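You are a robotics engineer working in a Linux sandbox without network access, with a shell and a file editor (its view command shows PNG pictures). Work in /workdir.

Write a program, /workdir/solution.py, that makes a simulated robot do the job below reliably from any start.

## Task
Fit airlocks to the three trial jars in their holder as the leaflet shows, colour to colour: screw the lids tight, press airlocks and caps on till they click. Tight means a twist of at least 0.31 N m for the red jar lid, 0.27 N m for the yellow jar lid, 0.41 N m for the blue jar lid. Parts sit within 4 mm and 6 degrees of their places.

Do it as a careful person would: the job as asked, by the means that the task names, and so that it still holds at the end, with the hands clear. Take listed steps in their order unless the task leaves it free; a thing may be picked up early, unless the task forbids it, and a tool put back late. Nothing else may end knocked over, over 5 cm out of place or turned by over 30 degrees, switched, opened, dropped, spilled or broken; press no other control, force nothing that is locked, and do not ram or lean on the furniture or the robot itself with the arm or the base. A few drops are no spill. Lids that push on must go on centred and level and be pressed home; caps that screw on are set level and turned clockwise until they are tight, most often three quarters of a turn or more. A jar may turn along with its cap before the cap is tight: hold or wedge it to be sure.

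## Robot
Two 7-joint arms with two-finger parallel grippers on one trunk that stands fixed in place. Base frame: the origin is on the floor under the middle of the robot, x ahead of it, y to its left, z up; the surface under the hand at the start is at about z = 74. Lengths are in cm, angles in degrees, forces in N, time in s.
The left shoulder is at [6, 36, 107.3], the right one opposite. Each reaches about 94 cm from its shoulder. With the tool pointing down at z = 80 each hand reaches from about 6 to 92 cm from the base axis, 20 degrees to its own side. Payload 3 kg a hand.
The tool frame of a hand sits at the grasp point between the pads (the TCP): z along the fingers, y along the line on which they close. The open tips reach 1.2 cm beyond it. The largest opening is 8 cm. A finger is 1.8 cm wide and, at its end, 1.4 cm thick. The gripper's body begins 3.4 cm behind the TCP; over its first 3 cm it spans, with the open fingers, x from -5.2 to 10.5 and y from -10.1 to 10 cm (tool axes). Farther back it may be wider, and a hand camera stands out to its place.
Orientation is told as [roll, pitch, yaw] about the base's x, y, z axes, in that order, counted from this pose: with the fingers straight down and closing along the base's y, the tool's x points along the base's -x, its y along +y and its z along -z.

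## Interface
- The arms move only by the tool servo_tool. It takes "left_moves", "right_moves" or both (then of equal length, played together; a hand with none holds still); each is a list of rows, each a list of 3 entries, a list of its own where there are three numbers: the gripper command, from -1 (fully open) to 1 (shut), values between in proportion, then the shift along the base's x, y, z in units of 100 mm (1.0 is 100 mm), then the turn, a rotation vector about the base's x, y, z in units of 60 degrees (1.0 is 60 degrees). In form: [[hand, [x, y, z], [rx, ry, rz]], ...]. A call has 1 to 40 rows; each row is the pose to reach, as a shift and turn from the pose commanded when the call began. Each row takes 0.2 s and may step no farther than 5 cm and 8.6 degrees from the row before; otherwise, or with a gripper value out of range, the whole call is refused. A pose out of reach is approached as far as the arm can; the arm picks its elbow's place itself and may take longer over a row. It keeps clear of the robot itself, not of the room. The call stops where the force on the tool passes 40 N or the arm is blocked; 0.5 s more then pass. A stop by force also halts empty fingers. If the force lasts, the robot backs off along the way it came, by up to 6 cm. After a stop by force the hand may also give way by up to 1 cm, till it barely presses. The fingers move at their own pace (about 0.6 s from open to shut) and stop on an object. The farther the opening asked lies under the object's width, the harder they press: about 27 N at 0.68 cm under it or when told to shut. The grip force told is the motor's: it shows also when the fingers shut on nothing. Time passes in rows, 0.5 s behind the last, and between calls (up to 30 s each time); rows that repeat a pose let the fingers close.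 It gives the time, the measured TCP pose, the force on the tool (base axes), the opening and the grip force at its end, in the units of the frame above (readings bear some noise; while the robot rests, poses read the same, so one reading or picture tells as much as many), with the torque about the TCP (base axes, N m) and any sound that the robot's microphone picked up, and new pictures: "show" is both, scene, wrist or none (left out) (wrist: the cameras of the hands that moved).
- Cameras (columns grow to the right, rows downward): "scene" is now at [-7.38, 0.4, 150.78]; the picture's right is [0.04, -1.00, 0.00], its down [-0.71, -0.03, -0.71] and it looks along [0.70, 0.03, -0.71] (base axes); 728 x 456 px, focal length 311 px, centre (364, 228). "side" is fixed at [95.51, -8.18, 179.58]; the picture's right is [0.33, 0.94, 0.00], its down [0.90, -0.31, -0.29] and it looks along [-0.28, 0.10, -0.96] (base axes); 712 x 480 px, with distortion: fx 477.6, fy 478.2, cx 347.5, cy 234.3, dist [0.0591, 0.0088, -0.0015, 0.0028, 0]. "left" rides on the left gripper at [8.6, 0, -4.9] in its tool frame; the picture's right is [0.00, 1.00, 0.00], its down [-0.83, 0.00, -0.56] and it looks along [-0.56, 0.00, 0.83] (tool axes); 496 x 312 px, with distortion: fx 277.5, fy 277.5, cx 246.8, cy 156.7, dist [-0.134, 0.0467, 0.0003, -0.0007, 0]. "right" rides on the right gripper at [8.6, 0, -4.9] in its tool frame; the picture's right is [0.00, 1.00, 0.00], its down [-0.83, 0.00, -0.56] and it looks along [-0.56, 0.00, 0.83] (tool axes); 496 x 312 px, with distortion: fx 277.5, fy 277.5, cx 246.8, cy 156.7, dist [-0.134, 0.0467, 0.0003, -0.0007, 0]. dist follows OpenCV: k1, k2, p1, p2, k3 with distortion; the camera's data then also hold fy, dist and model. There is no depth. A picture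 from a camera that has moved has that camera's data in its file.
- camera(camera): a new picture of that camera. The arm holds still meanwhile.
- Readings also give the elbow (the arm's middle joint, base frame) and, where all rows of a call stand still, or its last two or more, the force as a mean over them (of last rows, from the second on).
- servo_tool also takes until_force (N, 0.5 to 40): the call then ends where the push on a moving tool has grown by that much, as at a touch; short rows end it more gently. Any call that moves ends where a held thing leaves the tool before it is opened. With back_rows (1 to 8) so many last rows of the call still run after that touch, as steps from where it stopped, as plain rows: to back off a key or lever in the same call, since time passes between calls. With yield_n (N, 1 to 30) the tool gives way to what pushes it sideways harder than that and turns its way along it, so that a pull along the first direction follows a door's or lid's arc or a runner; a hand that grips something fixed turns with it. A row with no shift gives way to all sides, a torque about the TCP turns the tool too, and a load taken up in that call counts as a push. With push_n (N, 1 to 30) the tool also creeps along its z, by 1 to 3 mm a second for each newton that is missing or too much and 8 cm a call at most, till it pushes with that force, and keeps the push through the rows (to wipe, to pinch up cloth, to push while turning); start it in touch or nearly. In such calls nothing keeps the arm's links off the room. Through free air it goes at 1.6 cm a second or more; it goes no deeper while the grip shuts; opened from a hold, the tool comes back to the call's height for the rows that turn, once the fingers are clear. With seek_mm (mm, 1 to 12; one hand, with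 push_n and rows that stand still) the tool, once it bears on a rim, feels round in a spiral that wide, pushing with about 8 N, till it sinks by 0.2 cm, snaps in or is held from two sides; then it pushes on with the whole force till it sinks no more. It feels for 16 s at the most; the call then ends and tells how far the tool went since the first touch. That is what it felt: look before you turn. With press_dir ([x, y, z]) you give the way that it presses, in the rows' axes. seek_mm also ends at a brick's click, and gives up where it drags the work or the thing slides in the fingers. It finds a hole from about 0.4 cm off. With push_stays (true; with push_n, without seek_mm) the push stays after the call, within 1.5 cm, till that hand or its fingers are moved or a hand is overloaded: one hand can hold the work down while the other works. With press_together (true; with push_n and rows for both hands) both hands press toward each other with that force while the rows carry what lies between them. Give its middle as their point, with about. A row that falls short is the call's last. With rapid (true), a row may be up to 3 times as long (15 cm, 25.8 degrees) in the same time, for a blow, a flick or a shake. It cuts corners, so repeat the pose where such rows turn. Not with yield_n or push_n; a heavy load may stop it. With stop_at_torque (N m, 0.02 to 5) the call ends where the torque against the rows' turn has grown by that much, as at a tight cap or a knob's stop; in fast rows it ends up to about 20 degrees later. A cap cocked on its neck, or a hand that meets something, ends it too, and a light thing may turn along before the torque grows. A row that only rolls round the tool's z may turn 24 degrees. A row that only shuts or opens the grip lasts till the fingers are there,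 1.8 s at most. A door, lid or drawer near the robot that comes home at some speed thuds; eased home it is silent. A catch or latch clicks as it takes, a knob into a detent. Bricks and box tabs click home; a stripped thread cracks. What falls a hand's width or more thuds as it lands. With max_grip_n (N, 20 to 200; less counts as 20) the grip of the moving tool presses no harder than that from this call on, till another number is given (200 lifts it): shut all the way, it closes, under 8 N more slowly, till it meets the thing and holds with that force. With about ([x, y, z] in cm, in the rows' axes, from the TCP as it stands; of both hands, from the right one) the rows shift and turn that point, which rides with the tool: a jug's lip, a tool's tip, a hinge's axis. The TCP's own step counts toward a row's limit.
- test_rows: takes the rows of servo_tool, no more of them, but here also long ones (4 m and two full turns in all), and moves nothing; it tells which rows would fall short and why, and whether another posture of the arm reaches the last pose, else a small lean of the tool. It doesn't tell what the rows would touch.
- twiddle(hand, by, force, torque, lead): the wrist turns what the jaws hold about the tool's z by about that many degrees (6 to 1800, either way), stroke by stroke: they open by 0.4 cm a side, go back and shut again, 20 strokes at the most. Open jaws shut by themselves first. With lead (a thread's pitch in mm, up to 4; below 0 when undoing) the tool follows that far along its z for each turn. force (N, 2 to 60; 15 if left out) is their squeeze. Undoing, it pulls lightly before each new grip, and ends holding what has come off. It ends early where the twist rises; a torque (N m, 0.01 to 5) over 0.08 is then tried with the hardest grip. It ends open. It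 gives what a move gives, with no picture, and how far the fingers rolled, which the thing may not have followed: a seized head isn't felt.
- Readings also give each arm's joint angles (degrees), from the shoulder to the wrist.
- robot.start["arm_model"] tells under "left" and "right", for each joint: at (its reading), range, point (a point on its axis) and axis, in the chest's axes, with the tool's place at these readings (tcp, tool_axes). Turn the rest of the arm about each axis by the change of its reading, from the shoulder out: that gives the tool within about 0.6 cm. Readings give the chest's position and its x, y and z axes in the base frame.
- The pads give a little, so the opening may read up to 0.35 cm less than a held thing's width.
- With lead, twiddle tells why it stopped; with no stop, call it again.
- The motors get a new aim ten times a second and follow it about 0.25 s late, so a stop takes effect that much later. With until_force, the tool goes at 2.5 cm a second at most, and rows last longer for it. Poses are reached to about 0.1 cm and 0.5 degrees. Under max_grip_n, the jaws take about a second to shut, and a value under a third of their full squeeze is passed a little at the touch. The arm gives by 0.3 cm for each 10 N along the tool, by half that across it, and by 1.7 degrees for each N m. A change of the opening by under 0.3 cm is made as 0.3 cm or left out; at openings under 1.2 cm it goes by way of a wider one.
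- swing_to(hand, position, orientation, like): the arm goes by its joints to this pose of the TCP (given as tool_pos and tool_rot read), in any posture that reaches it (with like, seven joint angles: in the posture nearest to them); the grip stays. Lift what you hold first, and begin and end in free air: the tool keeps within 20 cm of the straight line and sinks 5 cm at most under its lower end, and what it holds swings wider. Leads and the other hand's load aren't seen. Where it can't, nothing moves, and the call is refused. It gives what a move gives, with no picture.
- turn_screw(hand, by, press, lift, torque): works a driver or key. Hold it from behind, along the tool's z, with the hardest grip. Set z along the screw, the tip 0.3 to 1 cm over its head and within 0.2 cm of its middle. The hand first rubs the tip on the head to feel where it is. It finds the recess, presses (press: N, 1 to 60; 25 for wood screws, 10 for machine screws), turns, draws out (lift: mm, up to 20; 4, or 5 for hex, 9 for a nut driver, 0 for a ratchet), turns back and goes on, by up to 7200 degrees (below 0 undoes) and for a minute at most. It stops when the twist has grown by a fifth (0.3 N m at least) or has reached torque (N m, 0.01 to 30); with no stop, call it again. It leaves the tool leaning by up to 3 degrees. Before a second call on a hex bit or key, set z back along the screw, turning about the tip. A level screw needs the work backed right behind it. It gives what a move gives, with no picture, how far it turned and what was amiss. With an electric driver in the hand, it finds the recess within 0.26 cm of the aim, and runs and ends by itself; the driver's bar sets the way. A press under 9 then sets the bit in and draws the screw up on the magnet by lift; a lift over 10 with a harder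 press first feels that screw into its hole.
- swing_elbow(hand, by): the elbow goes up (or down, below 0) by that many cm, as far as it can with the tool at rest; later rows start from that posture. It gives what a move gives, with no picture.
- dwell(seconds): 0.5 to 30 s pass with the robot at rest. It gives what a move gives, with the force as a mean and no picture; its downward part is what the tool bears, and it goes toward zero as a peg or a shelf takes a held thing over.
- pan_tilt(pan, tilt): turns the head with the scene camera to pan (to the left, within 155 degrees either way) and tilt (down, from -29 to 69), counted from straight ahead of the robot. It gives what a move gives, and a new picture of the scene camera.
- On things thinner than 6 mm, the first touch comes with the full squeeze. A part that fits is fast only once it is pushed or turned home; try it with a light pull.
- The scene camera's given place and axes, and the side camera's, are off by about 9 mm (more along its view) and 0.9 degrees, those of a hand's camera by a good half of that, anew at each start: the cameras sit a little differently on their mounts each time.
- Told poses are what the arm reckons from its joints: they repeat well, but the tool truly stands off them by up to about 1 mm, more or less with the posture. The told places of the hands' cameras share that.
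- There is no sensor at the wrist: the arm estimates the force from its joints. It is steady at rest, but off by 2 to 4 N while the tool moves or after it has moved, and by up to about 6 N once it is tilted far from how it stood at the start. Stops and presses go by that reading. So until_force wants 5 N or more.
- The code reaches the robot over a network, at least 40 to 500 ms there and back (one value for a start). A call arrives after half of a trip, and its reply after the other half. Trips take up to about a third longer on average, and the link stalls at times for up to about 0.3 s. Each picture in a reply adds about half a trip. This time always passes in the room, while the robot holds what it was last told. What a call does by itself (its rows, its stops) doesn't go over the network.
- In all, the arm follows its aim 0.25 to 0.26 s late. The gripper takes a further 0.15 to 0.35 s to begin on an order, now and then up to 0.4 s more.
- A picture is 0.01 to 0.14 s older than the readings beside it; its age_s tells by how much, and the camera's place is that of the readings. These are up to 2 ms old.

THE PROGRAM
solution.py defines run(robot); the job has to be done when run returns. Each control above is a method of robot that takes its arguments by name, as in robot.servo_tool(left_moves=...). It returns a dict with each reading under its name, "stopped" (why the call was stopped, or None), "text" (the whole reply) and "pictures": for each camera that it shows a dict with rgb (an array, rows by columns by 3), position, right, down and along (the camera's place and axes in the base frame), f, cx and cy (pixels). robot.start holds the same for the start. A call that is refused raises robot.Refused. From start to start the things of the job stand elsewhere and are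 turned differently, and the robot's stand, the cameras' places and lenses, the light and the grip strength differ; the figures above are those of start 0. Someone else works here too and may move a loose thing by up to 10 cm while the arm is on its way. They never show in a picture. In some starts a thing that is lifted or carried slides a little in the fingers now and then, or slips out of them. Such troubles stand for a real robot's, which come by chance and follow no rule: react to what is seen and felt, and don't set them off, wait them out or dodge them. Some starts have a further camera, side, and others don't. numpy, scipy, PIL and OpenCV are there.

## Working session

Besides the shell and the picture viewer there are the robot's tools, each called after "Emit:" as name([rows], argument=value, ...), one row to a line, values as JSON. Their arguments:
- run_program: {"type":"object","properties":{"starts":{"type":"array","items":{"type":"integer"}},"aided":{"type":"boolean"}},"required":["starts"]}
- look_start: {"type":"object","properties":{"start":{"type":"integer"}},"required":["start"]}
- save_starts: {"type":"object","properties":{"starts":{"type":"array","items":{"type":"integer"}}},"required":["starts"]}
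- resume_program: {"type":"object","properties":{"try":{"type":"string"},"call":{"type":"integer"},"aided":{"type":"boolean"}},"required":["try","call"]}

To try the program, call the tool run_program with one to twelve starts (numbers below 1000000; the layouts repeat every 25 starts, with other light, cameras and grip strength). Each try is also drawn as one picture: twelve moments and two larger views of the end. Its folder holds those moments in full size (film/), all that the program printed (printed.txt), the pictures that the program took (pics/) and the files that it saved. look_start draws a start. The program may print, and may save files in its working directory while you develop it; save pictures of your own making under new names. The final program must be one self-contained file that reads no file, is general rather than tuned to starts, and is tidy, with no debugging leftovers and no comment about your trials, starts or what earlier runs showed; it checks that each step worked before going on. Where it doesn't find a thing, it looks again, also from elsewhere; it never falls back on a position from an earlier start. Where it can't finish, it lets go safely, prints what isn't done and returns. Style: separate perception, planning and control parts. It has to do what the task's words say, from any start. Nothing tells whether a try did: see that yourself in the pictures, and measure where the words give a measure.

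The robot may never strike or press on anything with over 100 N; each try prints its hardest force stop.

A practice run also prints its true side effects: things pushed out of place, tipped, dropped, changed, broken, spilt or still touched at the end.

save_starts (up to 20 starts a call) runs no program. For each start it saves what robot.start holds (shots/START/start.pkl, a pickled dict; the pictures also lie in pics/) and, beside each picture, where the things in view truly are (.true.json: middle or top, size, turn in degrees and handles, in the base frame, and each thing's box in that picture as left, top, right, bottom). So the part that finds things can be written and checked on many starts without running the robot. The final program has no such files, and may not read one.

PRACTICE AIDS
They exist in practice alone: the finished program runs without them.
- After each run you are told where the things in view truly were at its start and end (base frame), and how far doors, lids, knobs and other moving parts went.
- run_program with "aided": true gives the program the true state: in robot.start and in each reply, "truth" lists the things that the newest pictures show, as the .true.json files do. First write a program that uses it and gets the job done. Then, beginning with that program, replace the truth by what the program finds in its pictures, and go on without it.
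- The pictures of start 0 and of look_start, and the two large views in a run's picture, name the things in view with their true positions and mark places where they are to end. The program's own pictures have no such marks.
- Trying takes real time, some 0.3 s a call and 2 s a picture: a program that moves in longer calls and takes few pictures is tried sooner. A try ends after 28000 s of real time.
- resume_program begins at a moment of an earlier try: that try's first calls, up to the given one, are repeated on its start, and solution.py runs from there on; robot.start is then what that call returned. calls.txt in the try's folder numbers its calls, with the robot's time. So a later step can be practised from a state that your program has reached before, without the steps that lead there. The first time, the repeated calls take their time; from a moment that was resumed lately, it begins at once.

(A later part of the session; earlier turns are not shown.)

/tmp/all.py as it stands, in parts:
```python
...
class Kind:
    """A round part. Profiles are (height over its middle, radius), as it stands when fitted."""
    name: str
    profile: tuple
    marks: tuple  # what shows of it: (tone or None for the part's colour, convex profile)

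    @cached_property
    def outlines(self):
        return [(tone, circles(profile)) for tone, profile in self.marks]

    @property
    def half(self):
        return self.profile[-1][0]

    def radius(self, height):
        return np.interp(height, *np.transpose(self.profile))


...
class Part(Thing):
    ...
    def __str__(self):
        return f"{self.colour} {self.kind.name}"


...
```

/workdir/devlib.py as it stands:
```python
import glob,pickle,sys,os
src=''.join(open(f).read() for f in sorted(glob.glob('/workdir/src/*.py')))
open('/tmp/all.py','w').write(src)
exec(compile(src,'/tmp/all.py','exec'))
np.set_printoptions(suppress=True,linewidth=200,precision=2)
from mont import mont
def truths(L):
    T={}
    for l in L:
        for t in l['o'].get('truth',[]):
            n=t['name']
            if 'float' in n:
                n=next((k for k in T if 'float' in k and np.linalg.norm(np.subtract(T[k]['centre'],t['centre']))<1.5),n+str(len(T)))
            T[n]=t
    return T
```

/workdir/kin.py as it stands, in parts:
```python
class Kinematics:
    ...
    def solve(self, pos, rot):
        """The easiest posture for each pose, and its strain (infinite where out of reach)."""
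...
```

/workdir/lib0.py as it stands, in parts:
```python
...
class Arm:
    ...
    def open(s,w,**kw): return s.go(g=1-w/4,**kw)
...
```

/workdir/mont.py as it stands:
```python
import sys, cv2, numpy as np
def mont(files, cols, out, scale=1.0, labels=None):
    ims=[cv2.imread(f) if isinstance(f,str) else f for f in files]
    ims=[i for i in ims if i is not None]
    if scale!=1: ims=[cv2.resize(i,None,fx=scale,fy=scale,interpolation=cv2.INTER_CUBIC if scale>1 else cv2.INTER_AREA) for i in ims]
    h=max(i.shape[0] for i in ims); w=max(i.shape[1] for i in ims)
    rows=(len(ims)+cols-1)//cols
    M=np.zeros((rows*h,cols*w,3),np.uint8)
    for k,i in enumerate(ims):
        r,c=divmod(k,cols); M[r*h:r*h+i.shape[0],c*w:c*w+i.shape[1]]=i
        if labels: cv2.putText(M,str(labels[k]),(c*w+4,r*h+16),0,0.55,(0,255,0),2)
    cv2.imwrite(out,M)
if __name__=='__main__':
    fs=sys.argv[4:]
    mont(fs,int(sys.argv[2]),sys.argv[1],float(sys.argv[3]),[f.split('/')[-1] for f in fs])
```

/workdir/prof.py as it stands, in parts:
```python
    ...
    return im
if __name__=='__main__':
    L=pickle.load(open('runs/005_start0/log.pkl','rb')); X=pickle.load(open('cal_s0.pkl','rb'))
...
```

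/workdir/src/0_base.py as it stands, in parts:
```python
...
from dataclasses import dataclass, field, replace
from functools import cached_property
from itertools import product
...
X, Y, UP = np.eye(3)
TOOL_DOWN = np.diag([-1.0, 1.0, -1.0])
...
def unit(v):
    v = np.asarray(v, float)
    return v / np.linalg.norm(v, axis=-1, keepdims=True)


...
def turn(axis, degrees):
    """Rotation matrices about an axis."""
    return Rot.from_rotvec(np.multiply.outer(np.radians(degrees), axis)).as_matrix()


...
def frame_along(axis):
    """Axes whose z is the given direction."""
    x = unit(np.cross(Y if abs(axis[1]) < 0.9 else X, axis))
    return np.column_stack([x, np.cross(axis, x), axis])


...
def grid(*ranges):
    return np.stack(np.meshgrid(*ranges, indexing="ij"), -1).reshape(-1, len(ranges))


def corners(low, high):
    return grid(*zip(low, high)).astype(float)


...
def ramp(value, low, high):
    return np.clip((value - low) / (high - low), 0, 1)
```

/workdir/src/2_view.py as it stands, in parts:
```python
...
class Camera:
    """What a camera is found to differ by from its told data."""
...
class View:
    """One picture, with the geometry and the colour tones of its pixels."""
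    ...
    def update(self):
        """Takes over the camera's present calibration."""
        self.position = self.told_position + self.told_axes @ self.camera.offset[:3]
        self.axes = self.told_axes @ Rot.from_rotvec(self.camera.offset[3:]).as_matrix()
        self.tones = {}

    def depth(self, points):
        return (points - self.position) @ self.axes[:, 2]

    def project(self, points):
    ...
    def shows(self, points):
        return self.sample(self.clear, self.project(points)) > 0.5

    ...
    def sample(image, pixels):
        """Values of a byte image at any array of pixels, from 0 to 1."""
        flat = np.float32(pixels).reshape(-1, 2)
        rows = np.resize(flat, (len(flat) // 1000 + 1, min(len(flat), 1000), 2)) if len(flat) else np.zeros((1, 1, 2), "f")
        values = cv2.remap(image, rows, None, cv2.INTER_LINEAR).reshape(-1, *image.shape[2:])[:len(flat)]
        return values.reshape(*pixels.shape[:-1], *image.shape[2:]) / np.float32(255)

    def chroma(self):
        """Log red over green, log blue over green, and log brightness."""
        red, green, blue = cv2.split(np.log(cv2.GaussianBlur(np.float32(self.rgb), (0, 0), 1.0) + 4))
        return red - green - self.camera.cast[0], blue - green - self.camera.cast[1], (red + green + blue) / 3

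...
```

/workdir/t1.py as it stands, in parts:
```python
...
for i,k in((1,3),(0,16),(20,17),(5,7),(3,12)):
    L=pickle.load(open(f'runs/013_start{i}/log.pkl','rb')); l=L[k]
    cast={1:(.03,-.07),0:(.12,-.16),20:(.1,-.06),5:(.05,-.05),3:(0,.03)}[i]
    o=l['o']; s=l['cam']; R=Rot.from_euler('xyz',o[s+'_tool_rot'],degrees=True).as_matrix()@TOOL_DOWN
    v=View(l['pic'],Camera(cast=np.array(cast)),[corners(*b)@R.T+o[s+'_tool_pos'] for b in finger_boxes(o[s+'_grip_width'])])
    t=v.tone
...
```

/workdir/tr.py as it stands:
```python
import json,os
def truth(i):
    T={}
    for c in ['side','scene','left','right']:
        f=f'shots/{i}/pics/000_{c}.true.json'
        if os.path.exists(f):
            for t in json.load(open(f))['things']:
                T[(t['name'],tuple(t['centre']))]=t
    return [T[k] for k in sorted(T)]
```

View /workdir/v/a.png

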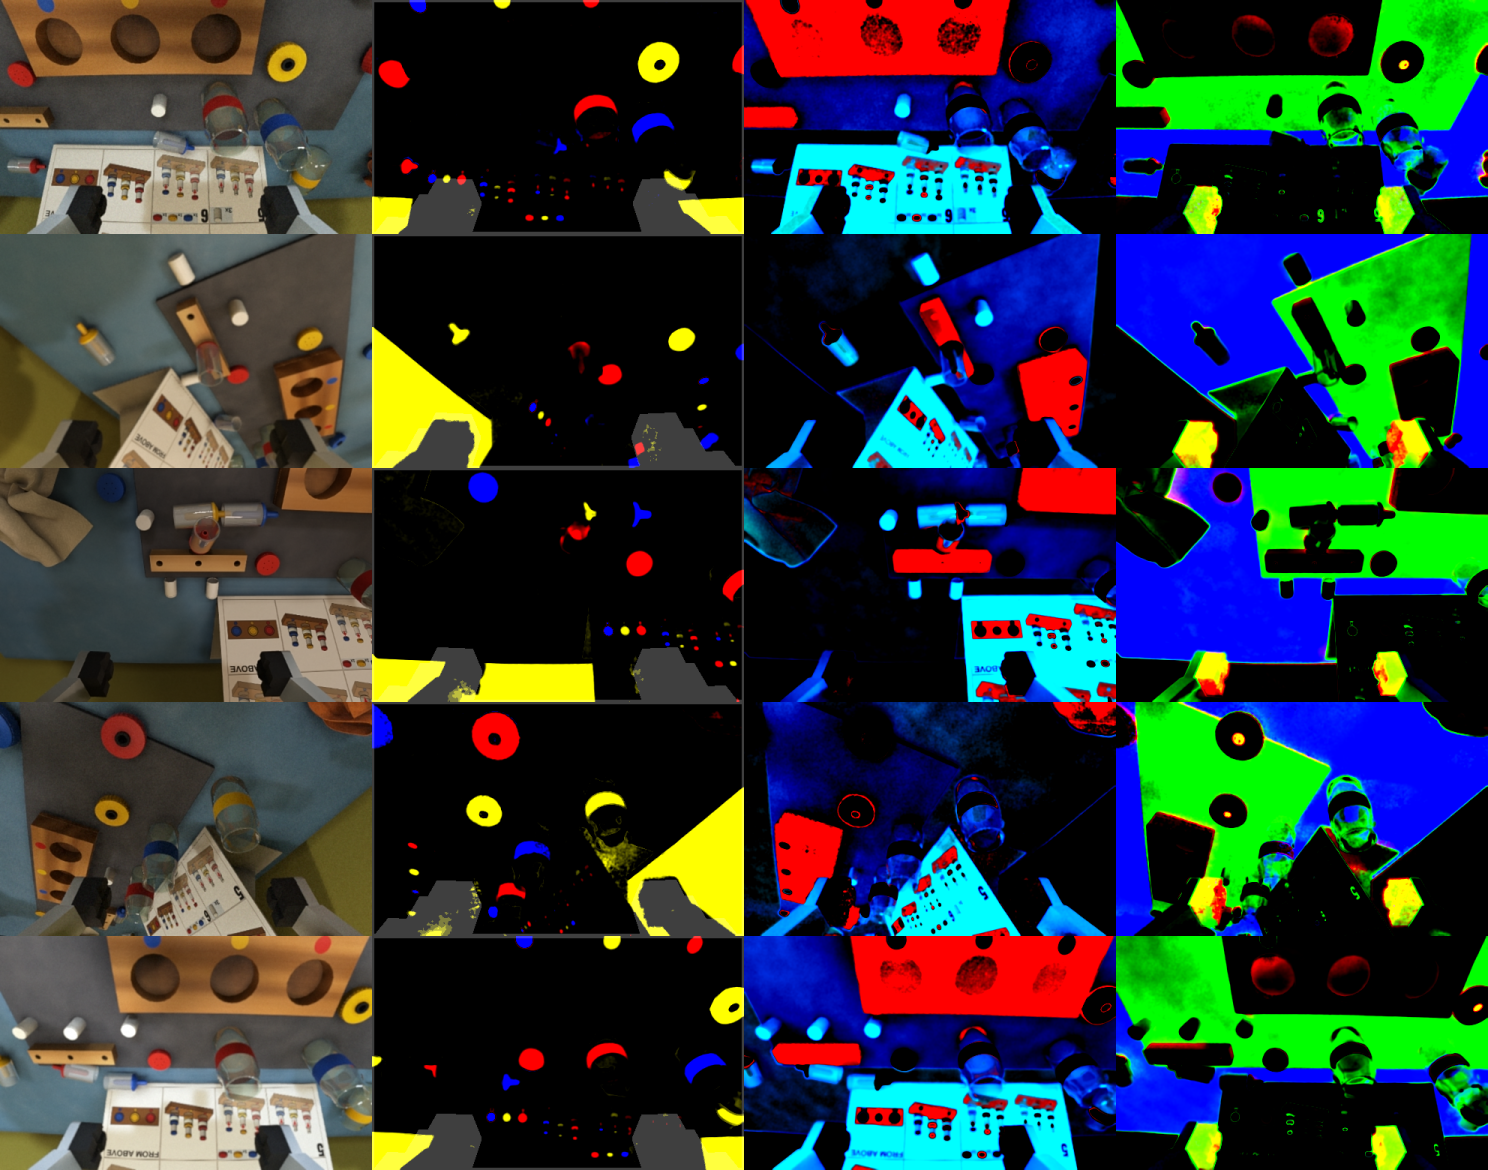

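```bash
cd /workdir; python - <<'E'
import json,glob
from tr import truth
seen=set()
for i in range(25):
    for t in truth(i):
        if t['name'] not in seen and not any(k in t['name'] for k in('red','blue','yellow','float')): seen.add(t['name']); print(i,t)
E
cat > src/1_kit.py <<'E'
# ======================================================================== shapes

@dataclass(eq=False)
class Shape:
    """Points on a thing's edges. Each is part of its outline when one of its two faces is seen."""
    point: np.ndarray
    tangent: np.ndarray
    faces: np.ndarray
    outward: np.ndarray
    tone: np.ndarray  # how the thing looks inside that edge

    def __add__(self, other):
        return Shape(*(np.concatenate([a, b]) for a, b in zip(vars(self).values(), vars(other).values())))

    def __getitem__(self, index):
        return Shape(*(values[index] for values in vars(self).values()))

    def moved(self, shift):
        return replace(self, point=self.point + shift)

    def outline(self, centre, rots, eye):
        """For each of the rotations: its index, the outline's points, their normals and tones."""
        rays = ((eye - centre) @ rots)[:, None] - self.point
        seen = np.einsum("mnk,nfk->mnf", rays, self.faces) > 0
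        which, k = np.nonzero(seen[..., 0] != seen[..., 1])
        normal = unit(np.cross(self.tangent[k], rays[which, k]))
        normal *= np.where(np.sum(normal * self.outward[k], 1) < 0, -1, 1)[:, None]
        points, normal = np.einsum("nij,snj->sni", rots[which], np.stack([self.point[k], normal]))
        return which, points + centre, normal, self.tone[k]


def lathe(tone, profile, step=0.4, solid=True):
    """A convex round body from its profile of (height, radius); a sleeve where it isn't solid."""
    def spin(pair, a):
        return np.column_stack([pair[1] * np.cos(a), pair[1] * np.sin(a), np.full(len(a), pair[0])])

    profile = np.array(profile, float)
    slopes = np.diff(profile, axis=0)
    normals = np.vstack([[-solid, 0], unit(slopes[:, ::-1] * [-1, 1]), [solid, 0]])
    pieces = []
    for k, circle in enumerate(profile):
        a = np.linspace(0, 2 * np.pi, max(6, int(2 * np.pi * circle[1] / step)), endpoint=False)
        out = normals[k] + normals[k + 1] if solid else (2 * bool(k) - 1, 0)
        pieces.append((spin(circle, a), spin((0, 1), a + np.pi / 2),
                       np.stack([spin(normals[k], a), spin(normals[k + 1], a)], 1), spin(out, a)))
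    a, half = np.arange(32) * np.pi / 16, np.pi / 32
    for start, slope, normal in zip(profile, slopes, normals[1:]):
        count = int(np.hypot(*slope) / step)
        pieces += [(spin(start + slope * (j + 0.5) / count, a), spin(unit(slope), a),
                    np.stack([spin(normal, a - half), spin(normal, a + half)], 1), spin(normal, a))
                   for j in range(count)]
    point, *rest = map(np.concatenate, zip(*pieces))
    return Shape(point, *rest, np.full(len(point), tone, "U6"))


def block(tone, size, step=1.0):
    """A box about its middle."""
    pieces = []
    for along, first, second in product(range(3), (-1, 1), (-1, 1)):
        tangent, a, b = np.roll(np.eye(3), -along, 0) * [[1], [first], [second]]
        count = int(size[along] / step)
        pieces += [(((k + 0.5) / count - 0.5) * size * tangent + (a + b) * size / 2, tangent, (a, b), a + b)
                   for k in range(count)]
    return Shape(*map(np.array, zip(*pieces)), np.full(len(pieces), tone, "U6"))


@dataclass(eq=False)
class Thing:
    shape: Shape
    centre: np.ndarray
    rot: np.ndarray
    rating: float = 0.0

    def world(self, points):
        return points @ self.rot.T + self.centre

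    def local(self, points):
        return (points - self.centre) @ self.rot


# ======================================================================== the kit

COLOURS = ("red", "yellow", "blue")
TIGHT = {"red": 0.31, "yellow": 0.27, "blue": 0.41}  # N m
TABLE = 74.0
MAT_SIZE = np.array([25.5, 64.0, 1.0])
HOLDER_SIZE = np.array([10.4, 29.0, 3.6])
RACK_SIZE = np.array([3.0, 14.0, 2.4])
LEAFLET_SIZE = np.array([0.2, 36.0, 27.5])
LEAFLET_LEAN = 20.0
HOLE_RADIUS, HOLE_DEPTH = 2.94, 2.6
HOLES = {c: np.array([0.7, y, 1.8]) for c, y in zip(COLOURS, (9.5, 0.0, -9.5))}  # in the holder's frame


def holder_shape():
    dots = (lathe(c, ((0, 0.9), (0.01, 0.9))).moved(hole - 4.4 * X) for c, hole in HOLES.items())
    return sum(dots, block("wood", HOLDER_SIZE))


@dataclass(frozen=True, eq=False)
class Kind:
    """A round part. Profiles are (height over its middle, radius), as it stands when fitted."""
    name: str
    profile: tuple
    marks: tuple  # what shows of it: (tone, or None for its colour; profile; whether solid)
    anchor: float = 0.0  # the height at which its colour is centred

    @cache
    def shape(self, colour, step=0.4):
        first, *rest = (lathe(tone or colour, profile, step, solid) for tone, profile, solid in self.marks)
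        return sum(rest, first)

    @property
    def half(self):
        return self.profile[-1][0]

    def radius(self, height):
        return np.interp(height, *np.transpose(self.profile))

    def reach_down(self, axis_z):
        """How far its lowest point lies under its middle, by the z of its axis."""
        height, radius = np.transpose(self.profile)
        axis_z = np.asarray(axis_z)[..., None]
        return np.max(radius * np.sqrt(np.clip(1 - axis_z ** 2, 0, 1)) - height * axis_z, -1)


JAR = Kind("jar", ((-5.4, 2.5), (-5.1, 2.8), (3.0, 2.8), (4.0, 2.35), (5.4, 2.35)),
           ((None, ((-1.1, 2.8), (1.65, 2.8)), False),), 0.3)
LID = Kind("lid", ((-0.95, 2.75), (0.65, 2.75), (0.66, 0.95), (0.95, 0.95)),
           ((None, ((-0.95, 2.75), (0.65, 2.75)), True), ("black", ((0.65, 0.95), (0.95, 0.95)), True)))
AIRLOCK = Kind("airlock", ((-3.9, 0.45), (-2.1, 0.45), (-1.7, 1.65), (3.9, 1.65)),
               ((None, ((-3.9, 0.45), (-2.1, 0.45)), True), (None, ((-2.1, 0.6), (-1.7, 1.65), (-1.5, 1.65)), True),
                ("milky", ((-1.5, 1.65), (3.9, 1.65)), True)), -1.9)
FLOAT = Kind("float", ((-1.65, 1.05), (1.65, 1.05)), ((None, ((-1.65, 1.05), (1.65, 1.05)), True),))
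CAP = Kind("cap", ((-0.6, 1.95), (0.6, 1.95)), ((None, ((-0.6, 1.95), (0.6, 1.95)), True),))


@dataclass(eq=False)
class Part(Thing):
    kind: Kind = None
    colour: str = None

    @classmethod
    def at(cls, kind, colour, centre, axis):
        return cls(kind.shape(colour), np.array(centre, float), frame_along(unit(axis)), 0.0, kind, colour)

    @property
    def axis(self):
        return self.rot[:, 2]

    def along(self, height):
        return self.centre + height * self.axis

    def flipped(self):
        """End for end, with its colour in the same place."""
        return replace(self, centre=self.along(2 * self.kind.anchor), rot=self.rot * [1, -1, -1])

    def __str__(self):
        return f"{self.colour} {self.kind.name}"


# ======================================================================== the hand

# Boxes (low corner, high corner) in the tool frame; a finger's y counts from its pad.
FINGER = np.array([[[-0.9, 0, 0.3], [0.9, 1.6, 1.2]], [[-0.9, 0, -0.9], [0.9, 2.0, 0.3]],
                   [[-1.1, 0, -3.4], [1.1, 2.6, -0.9]]])
PALM = np.array([[[-2.2, -10.1, -7.0], [2.2, 10.1, -3.4]], [[-3.2, -10.3, -14.5], [3.2, 10.3, -7.0]],
                 [[-5.3, -1.8, -7.6], [-2.2, 1.8, -4.0]], [[7.8, -1.5, -7.8], [11.1, 1.5, -4.2]],
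                 [[2.2, -0.8, -8.2], [8.0, 0.8, -6.0]], [[-4.6, -4.6, -20.0], [4.6, 4.6, -10.5]]])
LENS, SIGHT = np.array([8.6, 0, -4.9]), unit([-0.56, 0, 0.83])


def finger_boxes(opening):
    one = FINGER + opening / 2 * Y
    return np.concatenate([one, np.sort(one * [1, -1, 1], axis=1)])


E
sed -i 's/from functools import cached_property/from functools import cache, cached_property/' src/0_base.py
cat > src/3_fit.py <<'E'
# ======================================================================== perception: fitting shapes

@dataclass
class Match:
    """A thing's outline in one view, and where the picture's edges lie from it."""
    point: np.ndarray
    normal: np.ndarray
    offset: np.ndarray
    weight: np.ndarray
    pixel: np.ndarray  # cm to a pixel


def match_edges(thing, view, reach):
    _, point, normal, tone = thing.shape.outline(thing.centre, thing.rot[None], view.position)
    shown = view.shows(point)
    if shown.sum() < 6:
        return None
    point, normal, tone = point[shown], normal[shown], tone[shown]
    pixel = view.depth(point) / view.focal[0]
    span = int(np.clip(2 * reach / pixel.mean(), 4, 120))
    steps = np.arange(-span - 4, span + 5) / 2
    start = view.project(point)
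    at = start[:, None] + (view.project(point + normal * pixel[:, None]) - start)[:, None] * steps[:, None]
    rgb, inside = view.sample(view.smooth, at), np.zeros(at.shape[:2])
    for name in set(tone):
        inside[tone == name] = view.sample(view.tone(name), at[tone == name])
    change = np.linalg.norm(rgb[:, 5:-3] - rgb[:, 3:-5], axis=2)
    gate = np.clip(inside[:, :-8] - inside[:, 8:], 0, 1) * view.sample(view.clear, at[:, 4:-4])
    rows, steps = np.arange(len(point)), steps[4:-4]
    best = np.argmax((change * np.sqrt(gate) * np.exp(-2 * (steps / span) ** 2))[:, 1:-1], 1) + 1
    for _ in range(2):
        best = np.clip(best + np.argmax([change[rows, best + k] for k in (-1, 0, 1)], 0) - 1, 1, len(steps) - 2)
    before, peak, after = (change[rows, best + k] for k in (-1, 0, 1))
    shift = np.clip(0.25 * (after - before) / np.maximum(2 * peak - before - after, 1e-6), -0.5, 0.5)
    weight = ramp(gate[rows, best], 0.04, 0.25) * ramp(peak, 0.008, 0.03)
    return Match(point, normal, (steps[best] + shift) * pixel, weight, pixel)


def belief(shift=5.0, tilt=30.0, axes=np.eye(3)):
    """How firmly a pose is held, from its doubt along and about the given axes."""
    firm = 1 / np.r_[np.broadcast_to(shift, 3), np.radians(np.broadcast_to(tilt, 3))]
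    return firm[:, None] * np.kron(np.eye(2), axes.T)


def fit(things, views, reaches, beliefs=None, cameras=()):
    """Moves the things, and the cameras on their mounts, till the outlines lie on the pictures' edges."""
    starts = [(thing.centre, thing.rot) for thing in things]
    size = 6 * (len(things) + len(cameras))
    slot = {id(item): slice(6 * k, 6 * k + 6) for k, item in enumerate([*things, *cameras])}
    for reach in reaches:
        held, drift = np.zeros((size, size)), np.zeros(size)
        for thing, (centre, rot), firm in zip(things, starts, beliefs or [belief()] * len(things)):
            at = slot[id(thing)]
            held[at, at] = firm
            drift[at] = np.r_[thing.centre - centre, Rot.from_matrix(thing.rot @ rot.T).as_rotvec()]
        for camera in cameras:
            at = slot[id(camera)]
            held[at, at], drift[at] = belief(0.5, 0.5), camera.offset
        rows, offsets, weights, scales = [], [], [], []
        for thing, view in product(things, views):
            edges = match_edges(thing, view, reach)
            if edges is None:
                continue
            row = np.zeros((len(edges.point), size))
            row[:, slot[id(thing)]] = np.c_[edges.normal, np.cross(edges.point - thing.centre, edges.normal)]
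            if id(view.camera) in slot:
                lever = np.cross(edges.point - view.position, edges.normal)
                row[:, slot[id(view.camera)]] = -np.c_[edges.normal @ view.axes, lever @ view.axes]
            doubt = 0.03 + 0.6 * edges.pixel
            rows.append(row)
            offsets.append(edges.offset)
            weights.append(edges.weight * min(1, 30 / len(row)) / doubt ** 2)
            scales.append(np.maximum(doubt, reach / 4))
        if not rows:
            return
        rows, offsets, weights, scales = map(np.concatenate, (rows, offsets, weights, scales))
        step = np.zeros(size)
        for loose in (4, 2, 1, 1):
            robust = weights / (1 + ((offsets - rows @ step) / (loose * scales)) ** 2) ** 2
            step = np.linalg.solve((rows.T * robust) @ rows + held.T @ held,
                                   rows.T @ (robust * offsets) - held.T @ held @ drift)
        for thing in things:
            move = step[slot[id(thing)]]
            thing.centre, thing.rot = thing.centre + move[:3], Rot.from_rotvec(move[3:]).as_matrix() @ thing.rot
        for camera in cameras:
            camera.offset = camera.offset + step[slot[id(camera)]]
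        for view in views if cameras else ():
            view.update()


def rate(thing, views):
    """The share of a thing's outline that lies on edges, in the views that show it best."""
    shares, counts = [], []
    for view in views:
        edges = match_edges(thing, view, 0.25)
        if edges is not None:
            near = np.exp(-0.5 * (edges.offset / (0.07 + 0.6 * edges.pixel)) ** 2)
            shares.append(np.mean(edges.weight * near))
            counts.append(len(near))
    if not shares:
        return 0.0
    weight = np.array(counts) * (0.2 + np.array(shares))
    return float(np.average(shares, weights=weight) * weight.sum() / (weight.sum() + 3))


def vote(views, tone, points, window=0.0):
    """How much the surroundings of the points have a tone, over the views that show them; and their number."""
    total, count = np.zeros(len(points)), np.zeros(len(points))
    for view in views:
        pixels = view.project(points)
        shown = view.sample(view.clear, pixels) > 0.5
        if shown.any():
            size = int(window * view.focal[0] / np.median(view.depth(points[shown]))) | 1
            total += shown * view.sample(cv2.blur(view.tone(tone) & view.clear, (size, size)), pixels)
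            count += shown
    return total / (count + 0.3), count


def peaks(points, values, least, apart, count):
    """The points with the highest values, no two of them close together."""
    found, values = [], values.copy()
    while len(found) < count and len(values) and values.max() > least:
        found.append(points[values.argmax()])
        values[np.linalg.norm(points - found[-1], axis=1) < apart] = -np.inf
    return found


def contrast(shape, rots, centres, views, gap):
    """For each centre and rotation, how much more of its tone lies just inside the outline than outside."""
    middle = centres.mean(0)
    total, count = np.zeros((len(centres), len(rots))), np.full(len(rots), 8.0)
    for view in views:
        which, point, normal, tone = shape.outline(middle, rots, view.position)
        shown = view.shows(point)
        shifts = np.float32(view.project(centres) - view.project(middle))[:, None]
        count += np.bincount(which[shown], minlength=len(rots))
        for name in set(tone[shown]):
            use = shown & (tone == name)
            inside, outside = (view.sample(view.tone(name), shifts + np.float32(view.project(point[use] + side * normal[use])))
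                               for side in (-gap, gap))
            present, first = np.unique(which[use], return_index=True)
            total[:, present] += np.add.reduceat(inside - outside, first, axis=1)
    return total / count


E
cat > t2.py <<'E'
from devlib import *
import time
def load(path):
    L=pickle.load(open(path,'rb')); cams={s:Camera() for s in('left','right','scene')}; V=[]
    for l in L:
        o=l['o']; s=l['cam']
        if s=='scene': continue
        R=Rot.from_euler('xyz',o[s+'_tool_rot'],degrees=True).as_matrix()@TOOL_DOWN
        V.append(View(l['pic'],cams[s],[corners(*b)@R.T+o[s+'_tool_pos'] for b in finger_boxes(o[s+'_grip_width'])])); V[-1].side=s
    return L,cams,V,truths(L)
def overlay(v,things,S=2,col=(0,255,0)):
    im=cv2.resize(v.rgb[:,:,::-1],None,fx=S,fy=S,interpolation=cv2.INTER_CUBIC)
    for t in things:
        _,P,N,_=t.shape.outline(t.centre,t.rot[None],v.position)
        for p in v.project(P[v.shows(P)]): cv2.circle(im,tuple(np.int32(((p+.5)*S-.5)*8)),6,col,-1,cv2.LINE_AA,3)
    return im
def calib(L,cams,V,T):
    h=Thing(holder_shape(),np.array(T['jar holder']['centre'])+[1.5,-1.5,0],turn(UP,3))
    pts=h.world(grid([-8.5,7.5],np.arange(-14,15,2.),[-1.8]))
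    for s in('left','right'):
        c=[]
        for v in V:
            if v.side==s:
                u,w,_=v.chroma(); px=np.int32(v.project(pts[v.shows(pts)])); c.append(np.c_[u[px[:,1],px[:,0]],w[px[:,1],px[:,0]]])
        cams[s].cast=np.median(np.concatenate(c),0)
    for v in V: v.update()
    b=[belief((5,5,.05),(.1,.1,20))]
    fit([h],V,(4,2),b); fit([h],V,(1.5,1,.6,.4,.25,.2),b,[cams['left'],cams['right']])
    return h
if __name__=='__main__':
  for i in(0,1,2,3,5,20):
    L,cams,V,T=load(f'runs/013_start{i}/log.pkl'); t=time.time(); h=calib(L,cams,V,T)
    print(i,h.centre-T['jar holder']['centre'],Rot.from_matrix(h.rot).as_rotvec(degrees=True),round(rate(h,V),2),[(c.offset[:3],np.degrees(c.offset[3:]),c.cast) for c in list(cams.values())[:2]].__repr__().replace('array',''),round(time.time()-t,1))
    acc={}
    for v in V:
        e=match_edges(h,v,.25)
        if e is None: continue
        P=h.local(e.point); 
        for p,o,w in zip(P,e.offset,e.weight):
            if w>.5: acc.setdefault(('dot%d'%round(p[1]) if 0 else 'dot') if abs(p[0])<5 and abs(p[1])<14 else ('x' if abs(abs(p[0])-5.2)<.01 else '')+('y' if abs(abs(p[1])-14.5)<.01 else '')+('T' if p[2]>1.79 else 'B' if p[2]<-1.79 else ''),[]).append(o)
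    print('   ',{k:(round(float(np.median(a)),3),round(float(np.std(a)),3)) for k,a in sorted(acc.items())})
  mont([overlay(V[k],[h]) for k in(0,1,12,13)],2,'v/a.png',0.8)
E
rm v/a.png; python t2.py
```

```text
0 {'name': 'jar holder', 'centre': [64.0, 6.0, 76.8], 'size': [29.0, 10.4, 3.6], 'yaw': -90.0, 'tilt': 0, 'foot_top_z': [75.0, 78.6], 'box': [278, 96, 499, 182]}
1 {'name': 'straining cloth', 'centre': [67.0, -40.1, 76.0], 'corners': [[60.6, -31.3, 74.3], [62.1, -44.5, 74.1], [77.0, -45.9, 74.1], [72.8, -30.5, 74.1]], 'top_z': 80.8, 'own_corners': [[63.6, -34.5, 74.1], [62.1, -44.5, 74.1], [69.2, -48.0, 74.1], [72.8, -30.5, 74.1]], 'lies_open': 0.29, 'box': [267, 141, 375, 237]}
0 [-0.01  0.04 -0.26] [ 0.   -0.12  0.01] 0.85 [(([-0.11,  0.59, -0.08]), ([ 0.16, -0.14, -0.46]), ([ 0.13, -0.14])), (([0.05, 0.11, 0.8 ]), ([ 0.09, -0.35,  0.43]), ([ 0.15, -0.19]))] 6.6
    {'dot': (0.029, 0.045), 'xB': (-0.056, 0.122), 'xT': (-0.007, 0.029), 'xy': (-0.05, 0.087), 'yB': (-0.109, 0.108), 'yT': (0.0, 0.049)}
1 [0.03 0.04 0.01] [ 0.06 -0.04  0.  ] 0.88 [(([ 0.15, -0.01, -0.37]), ([ 0.18, -0.25,  0.03]), ([ 0.05, -0.08])), (([ 0.25, -0.27,  0.42]), ([-0.06,  0.59, -0.13]), ([ 0.09, -0.11]))] 6.3
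    {'dot': (0.025, 0.031), 'xB': (-0.096, 0.113), 'xT': (-0.008, 0.024), 'xy': (-0.061, 0.091), 'yB': (-0.093, 0.099), 'yT': (-0.007, 0.03)}
2 [-0.03  0.    0.2 ] [-0.01 -0.01  0.01] 0.89 [(([0.75, 0.15, 1.46]), ([ 0.26, -0.28, -0.21]), ([ 0.07, -0.07])), (([0.16, 0.26, 0.29]), ([0.5 , 0.14, 0.24]), ([ 0.09, -0.04]))] 5.7
    {'dot': (0.028, 0.048), 'xB': (-0.079, 0.085), 'xT': (-0.012, 0.028), 'xy': (-0.055, 0.081), 'yB': (-0.057, 0.09), 'yT': (-0.027, 0.043)}
3 [-0.01 -0.03  0.19] [-0.1   0.07 -0.1 ] 0.85 [(([ 0.88,  0.01, -0.34]), ([ 0.1 , -0.2 ,  0.08]), ([ 0.03, -0.01])), (([ 0.17, -0.07, -0.87]), ([ 0.4 , -0.13, -0.61]), ([ 0.04, -0.03]))] 5.6
    {'dot': (0.024, 0.062), 'xB': (-0.113, 0.11), 'xT': (-0.01, 0.052), 'xy': (-0.068, 0.091), 'yB': (-0.074, 0.099), 'yT': (-0.026, 0.048)}
5 [ 0.05  0.03 -0.2 ] [-0.03 -0.03 -0.01] 0.9 [(([-0.33,  0.33, -0.08]), ([-0.  ,  0.49, -0.45]), ([ 0.08, -0.08])), (([0.01, 0.28, 0.7 ]), ([ 0.24, -0.31, -0.34]), ([ 0.08, -0.06]))] 5.1
    {'dot': (0.026, 0.041), 'xB': (-0.023, 0.118), 'xT': (-0.003, 0.038), 'xy': (-0.055, 0.08), 'yB': (-0.097, 0.099), 'yT': (-0.0, 0.025)}
20 [-0.03  0.08  0.15] [ 0.28 -0.01  0.08] 0.82 [(([ 0.09, -0.27,  0.09]), ([ 0.43, -0.41,  0.1 ]), ([ 0.1 , -0.07])), (([-0.11,  0.06, -1.19]), ([0.44, 0.13, 0.18]), ([ 0.12, -0.08]))] 5.2
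    {'dot': (0.023, 0.069), 'xB': (-0.098, 0.116), 'xT': (-0.015, 0.069), 'xy': (-0.05, 0.093), 'yB': (-0.05, 0.103), 'yT': (-0.029, 0.073)}
```

```bash
cd /workdir; python - <<'E'
s=open('t2.py').read()
s=s.replace("b=[belief((5,5,.05),(.1,.1,20))]","b=[belief((5,5,.002),(.01,.01,20))]")
s=s.replace("fit([h],V,(4,2),b); fit([h],V,(1.5,1,.6,.4,.25,.2),b,[cams['left'],cams['right']])","fit([h],V,(4,2),b); h.shape=h.shape[h.shape.point[:,2]>1.79]; fit([h],V,(1.5,1,.6,.4,.25,.2),b,[cams['left'],cams['right']])")
open('t2.py','w').write(s)
E
cat > t1.py <<'E'
from t2 import *
ims=[];C={}
for i in(0,1,2,3,5,20):
    L,cams,V,T=load(f'runs/013_start{i}/log.pkl'); h=calib(L,cams,V,T); C[i]=(cams,h)
    print(i,h.centre-T['jar holder']['centre'],[(c.offset[:3],np.degrees(c.offset[3:])) for c in list(cams.values())[:2]].__repr__().replace('array',''))
    for s in('left','right'):
        acc=[]
        for v,l in zip(V,L[1:]):
            if v.side!=s: continue
            o=l['o']; R=Rot.from_euler('xyz',o[s+'_tool_rot'],degrees=True).as_matrix()@TOOL_DOWN; w=o[s+'_grip_width']/2
            z=np.arange(2,-1.5,-.02); y=np.r_[np.arange(-2.2,.6,.02)-w,np.arange(-.6,2.2,.02)+w]
            P=grid([.88],y,z).reshape(len(y),len(z),3).transpose(1,0,2)@R.T+o[s+'_tool_pos']
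            acc.append(v.sample(v.rgb,v.project(P)))
        im=np.uint8(np.clip(np.mean(acc,0)**.6*300,0,255))[:,:,::-1].copy()
        for k in(110,170): im[::3,k]=(0,255,0)
        for k in(40,100): im[k,::3]=(0,255,0)
        ims.append(im)
mont(ims,4,'v/a.png',1.3)
E
python t1.py
```

```text
0 [-0.04  0.04 -0.  ] [(([-0.09,  0.65, -0.3 ]), ([ 0.08, -0.18, -0.49])), (([0.04, 0.19, 0.58]), ([ 0.02, -0.34,  0.44]))]
1 [0.03 0.04 0.  ] [(([ 0.09, -0.06, -0.37]), ([ 0.08, -0.17,  0.08])), (([ 0.29, -0.31,  0.42]), ([-0.14,  0.54, -0.17]))]
2 [-0.01 -0.    0.  ] [(([0.66, 0.  , 1.6 ]), ([ 0.1 , -0.14, -0.16])), (([0.25, 0.12, 0.43]), ([ 0.33, -0.02,  0.16]))]
3 [ 0.   -0.04  0.  ] [(([ 0.84, -0.14, -0.19]), ([-0.05, -0.13,  0.13])), (([ 0.28, -0.24, -0.76]), ([ 0.22, -0.3 , -0.67]))]
5 [ 0.03  0.02 -0.  ] [(([-0.31,  0.41, -0.25]), ([-0.03,  0.47, -0.51])), (([0.01, 0.34, 0.52]), ([ 0.21, -0.32, -0.32]))]
20 [-0.03  0.07  0.  ] [(([-0.01, -0.42,  0.19]), ([ 0.26, -0.27,  0.17])), (([ 0.06, -0.1 , -1.14]), ([ 0.2 , -0.13,  0.04]))]
```

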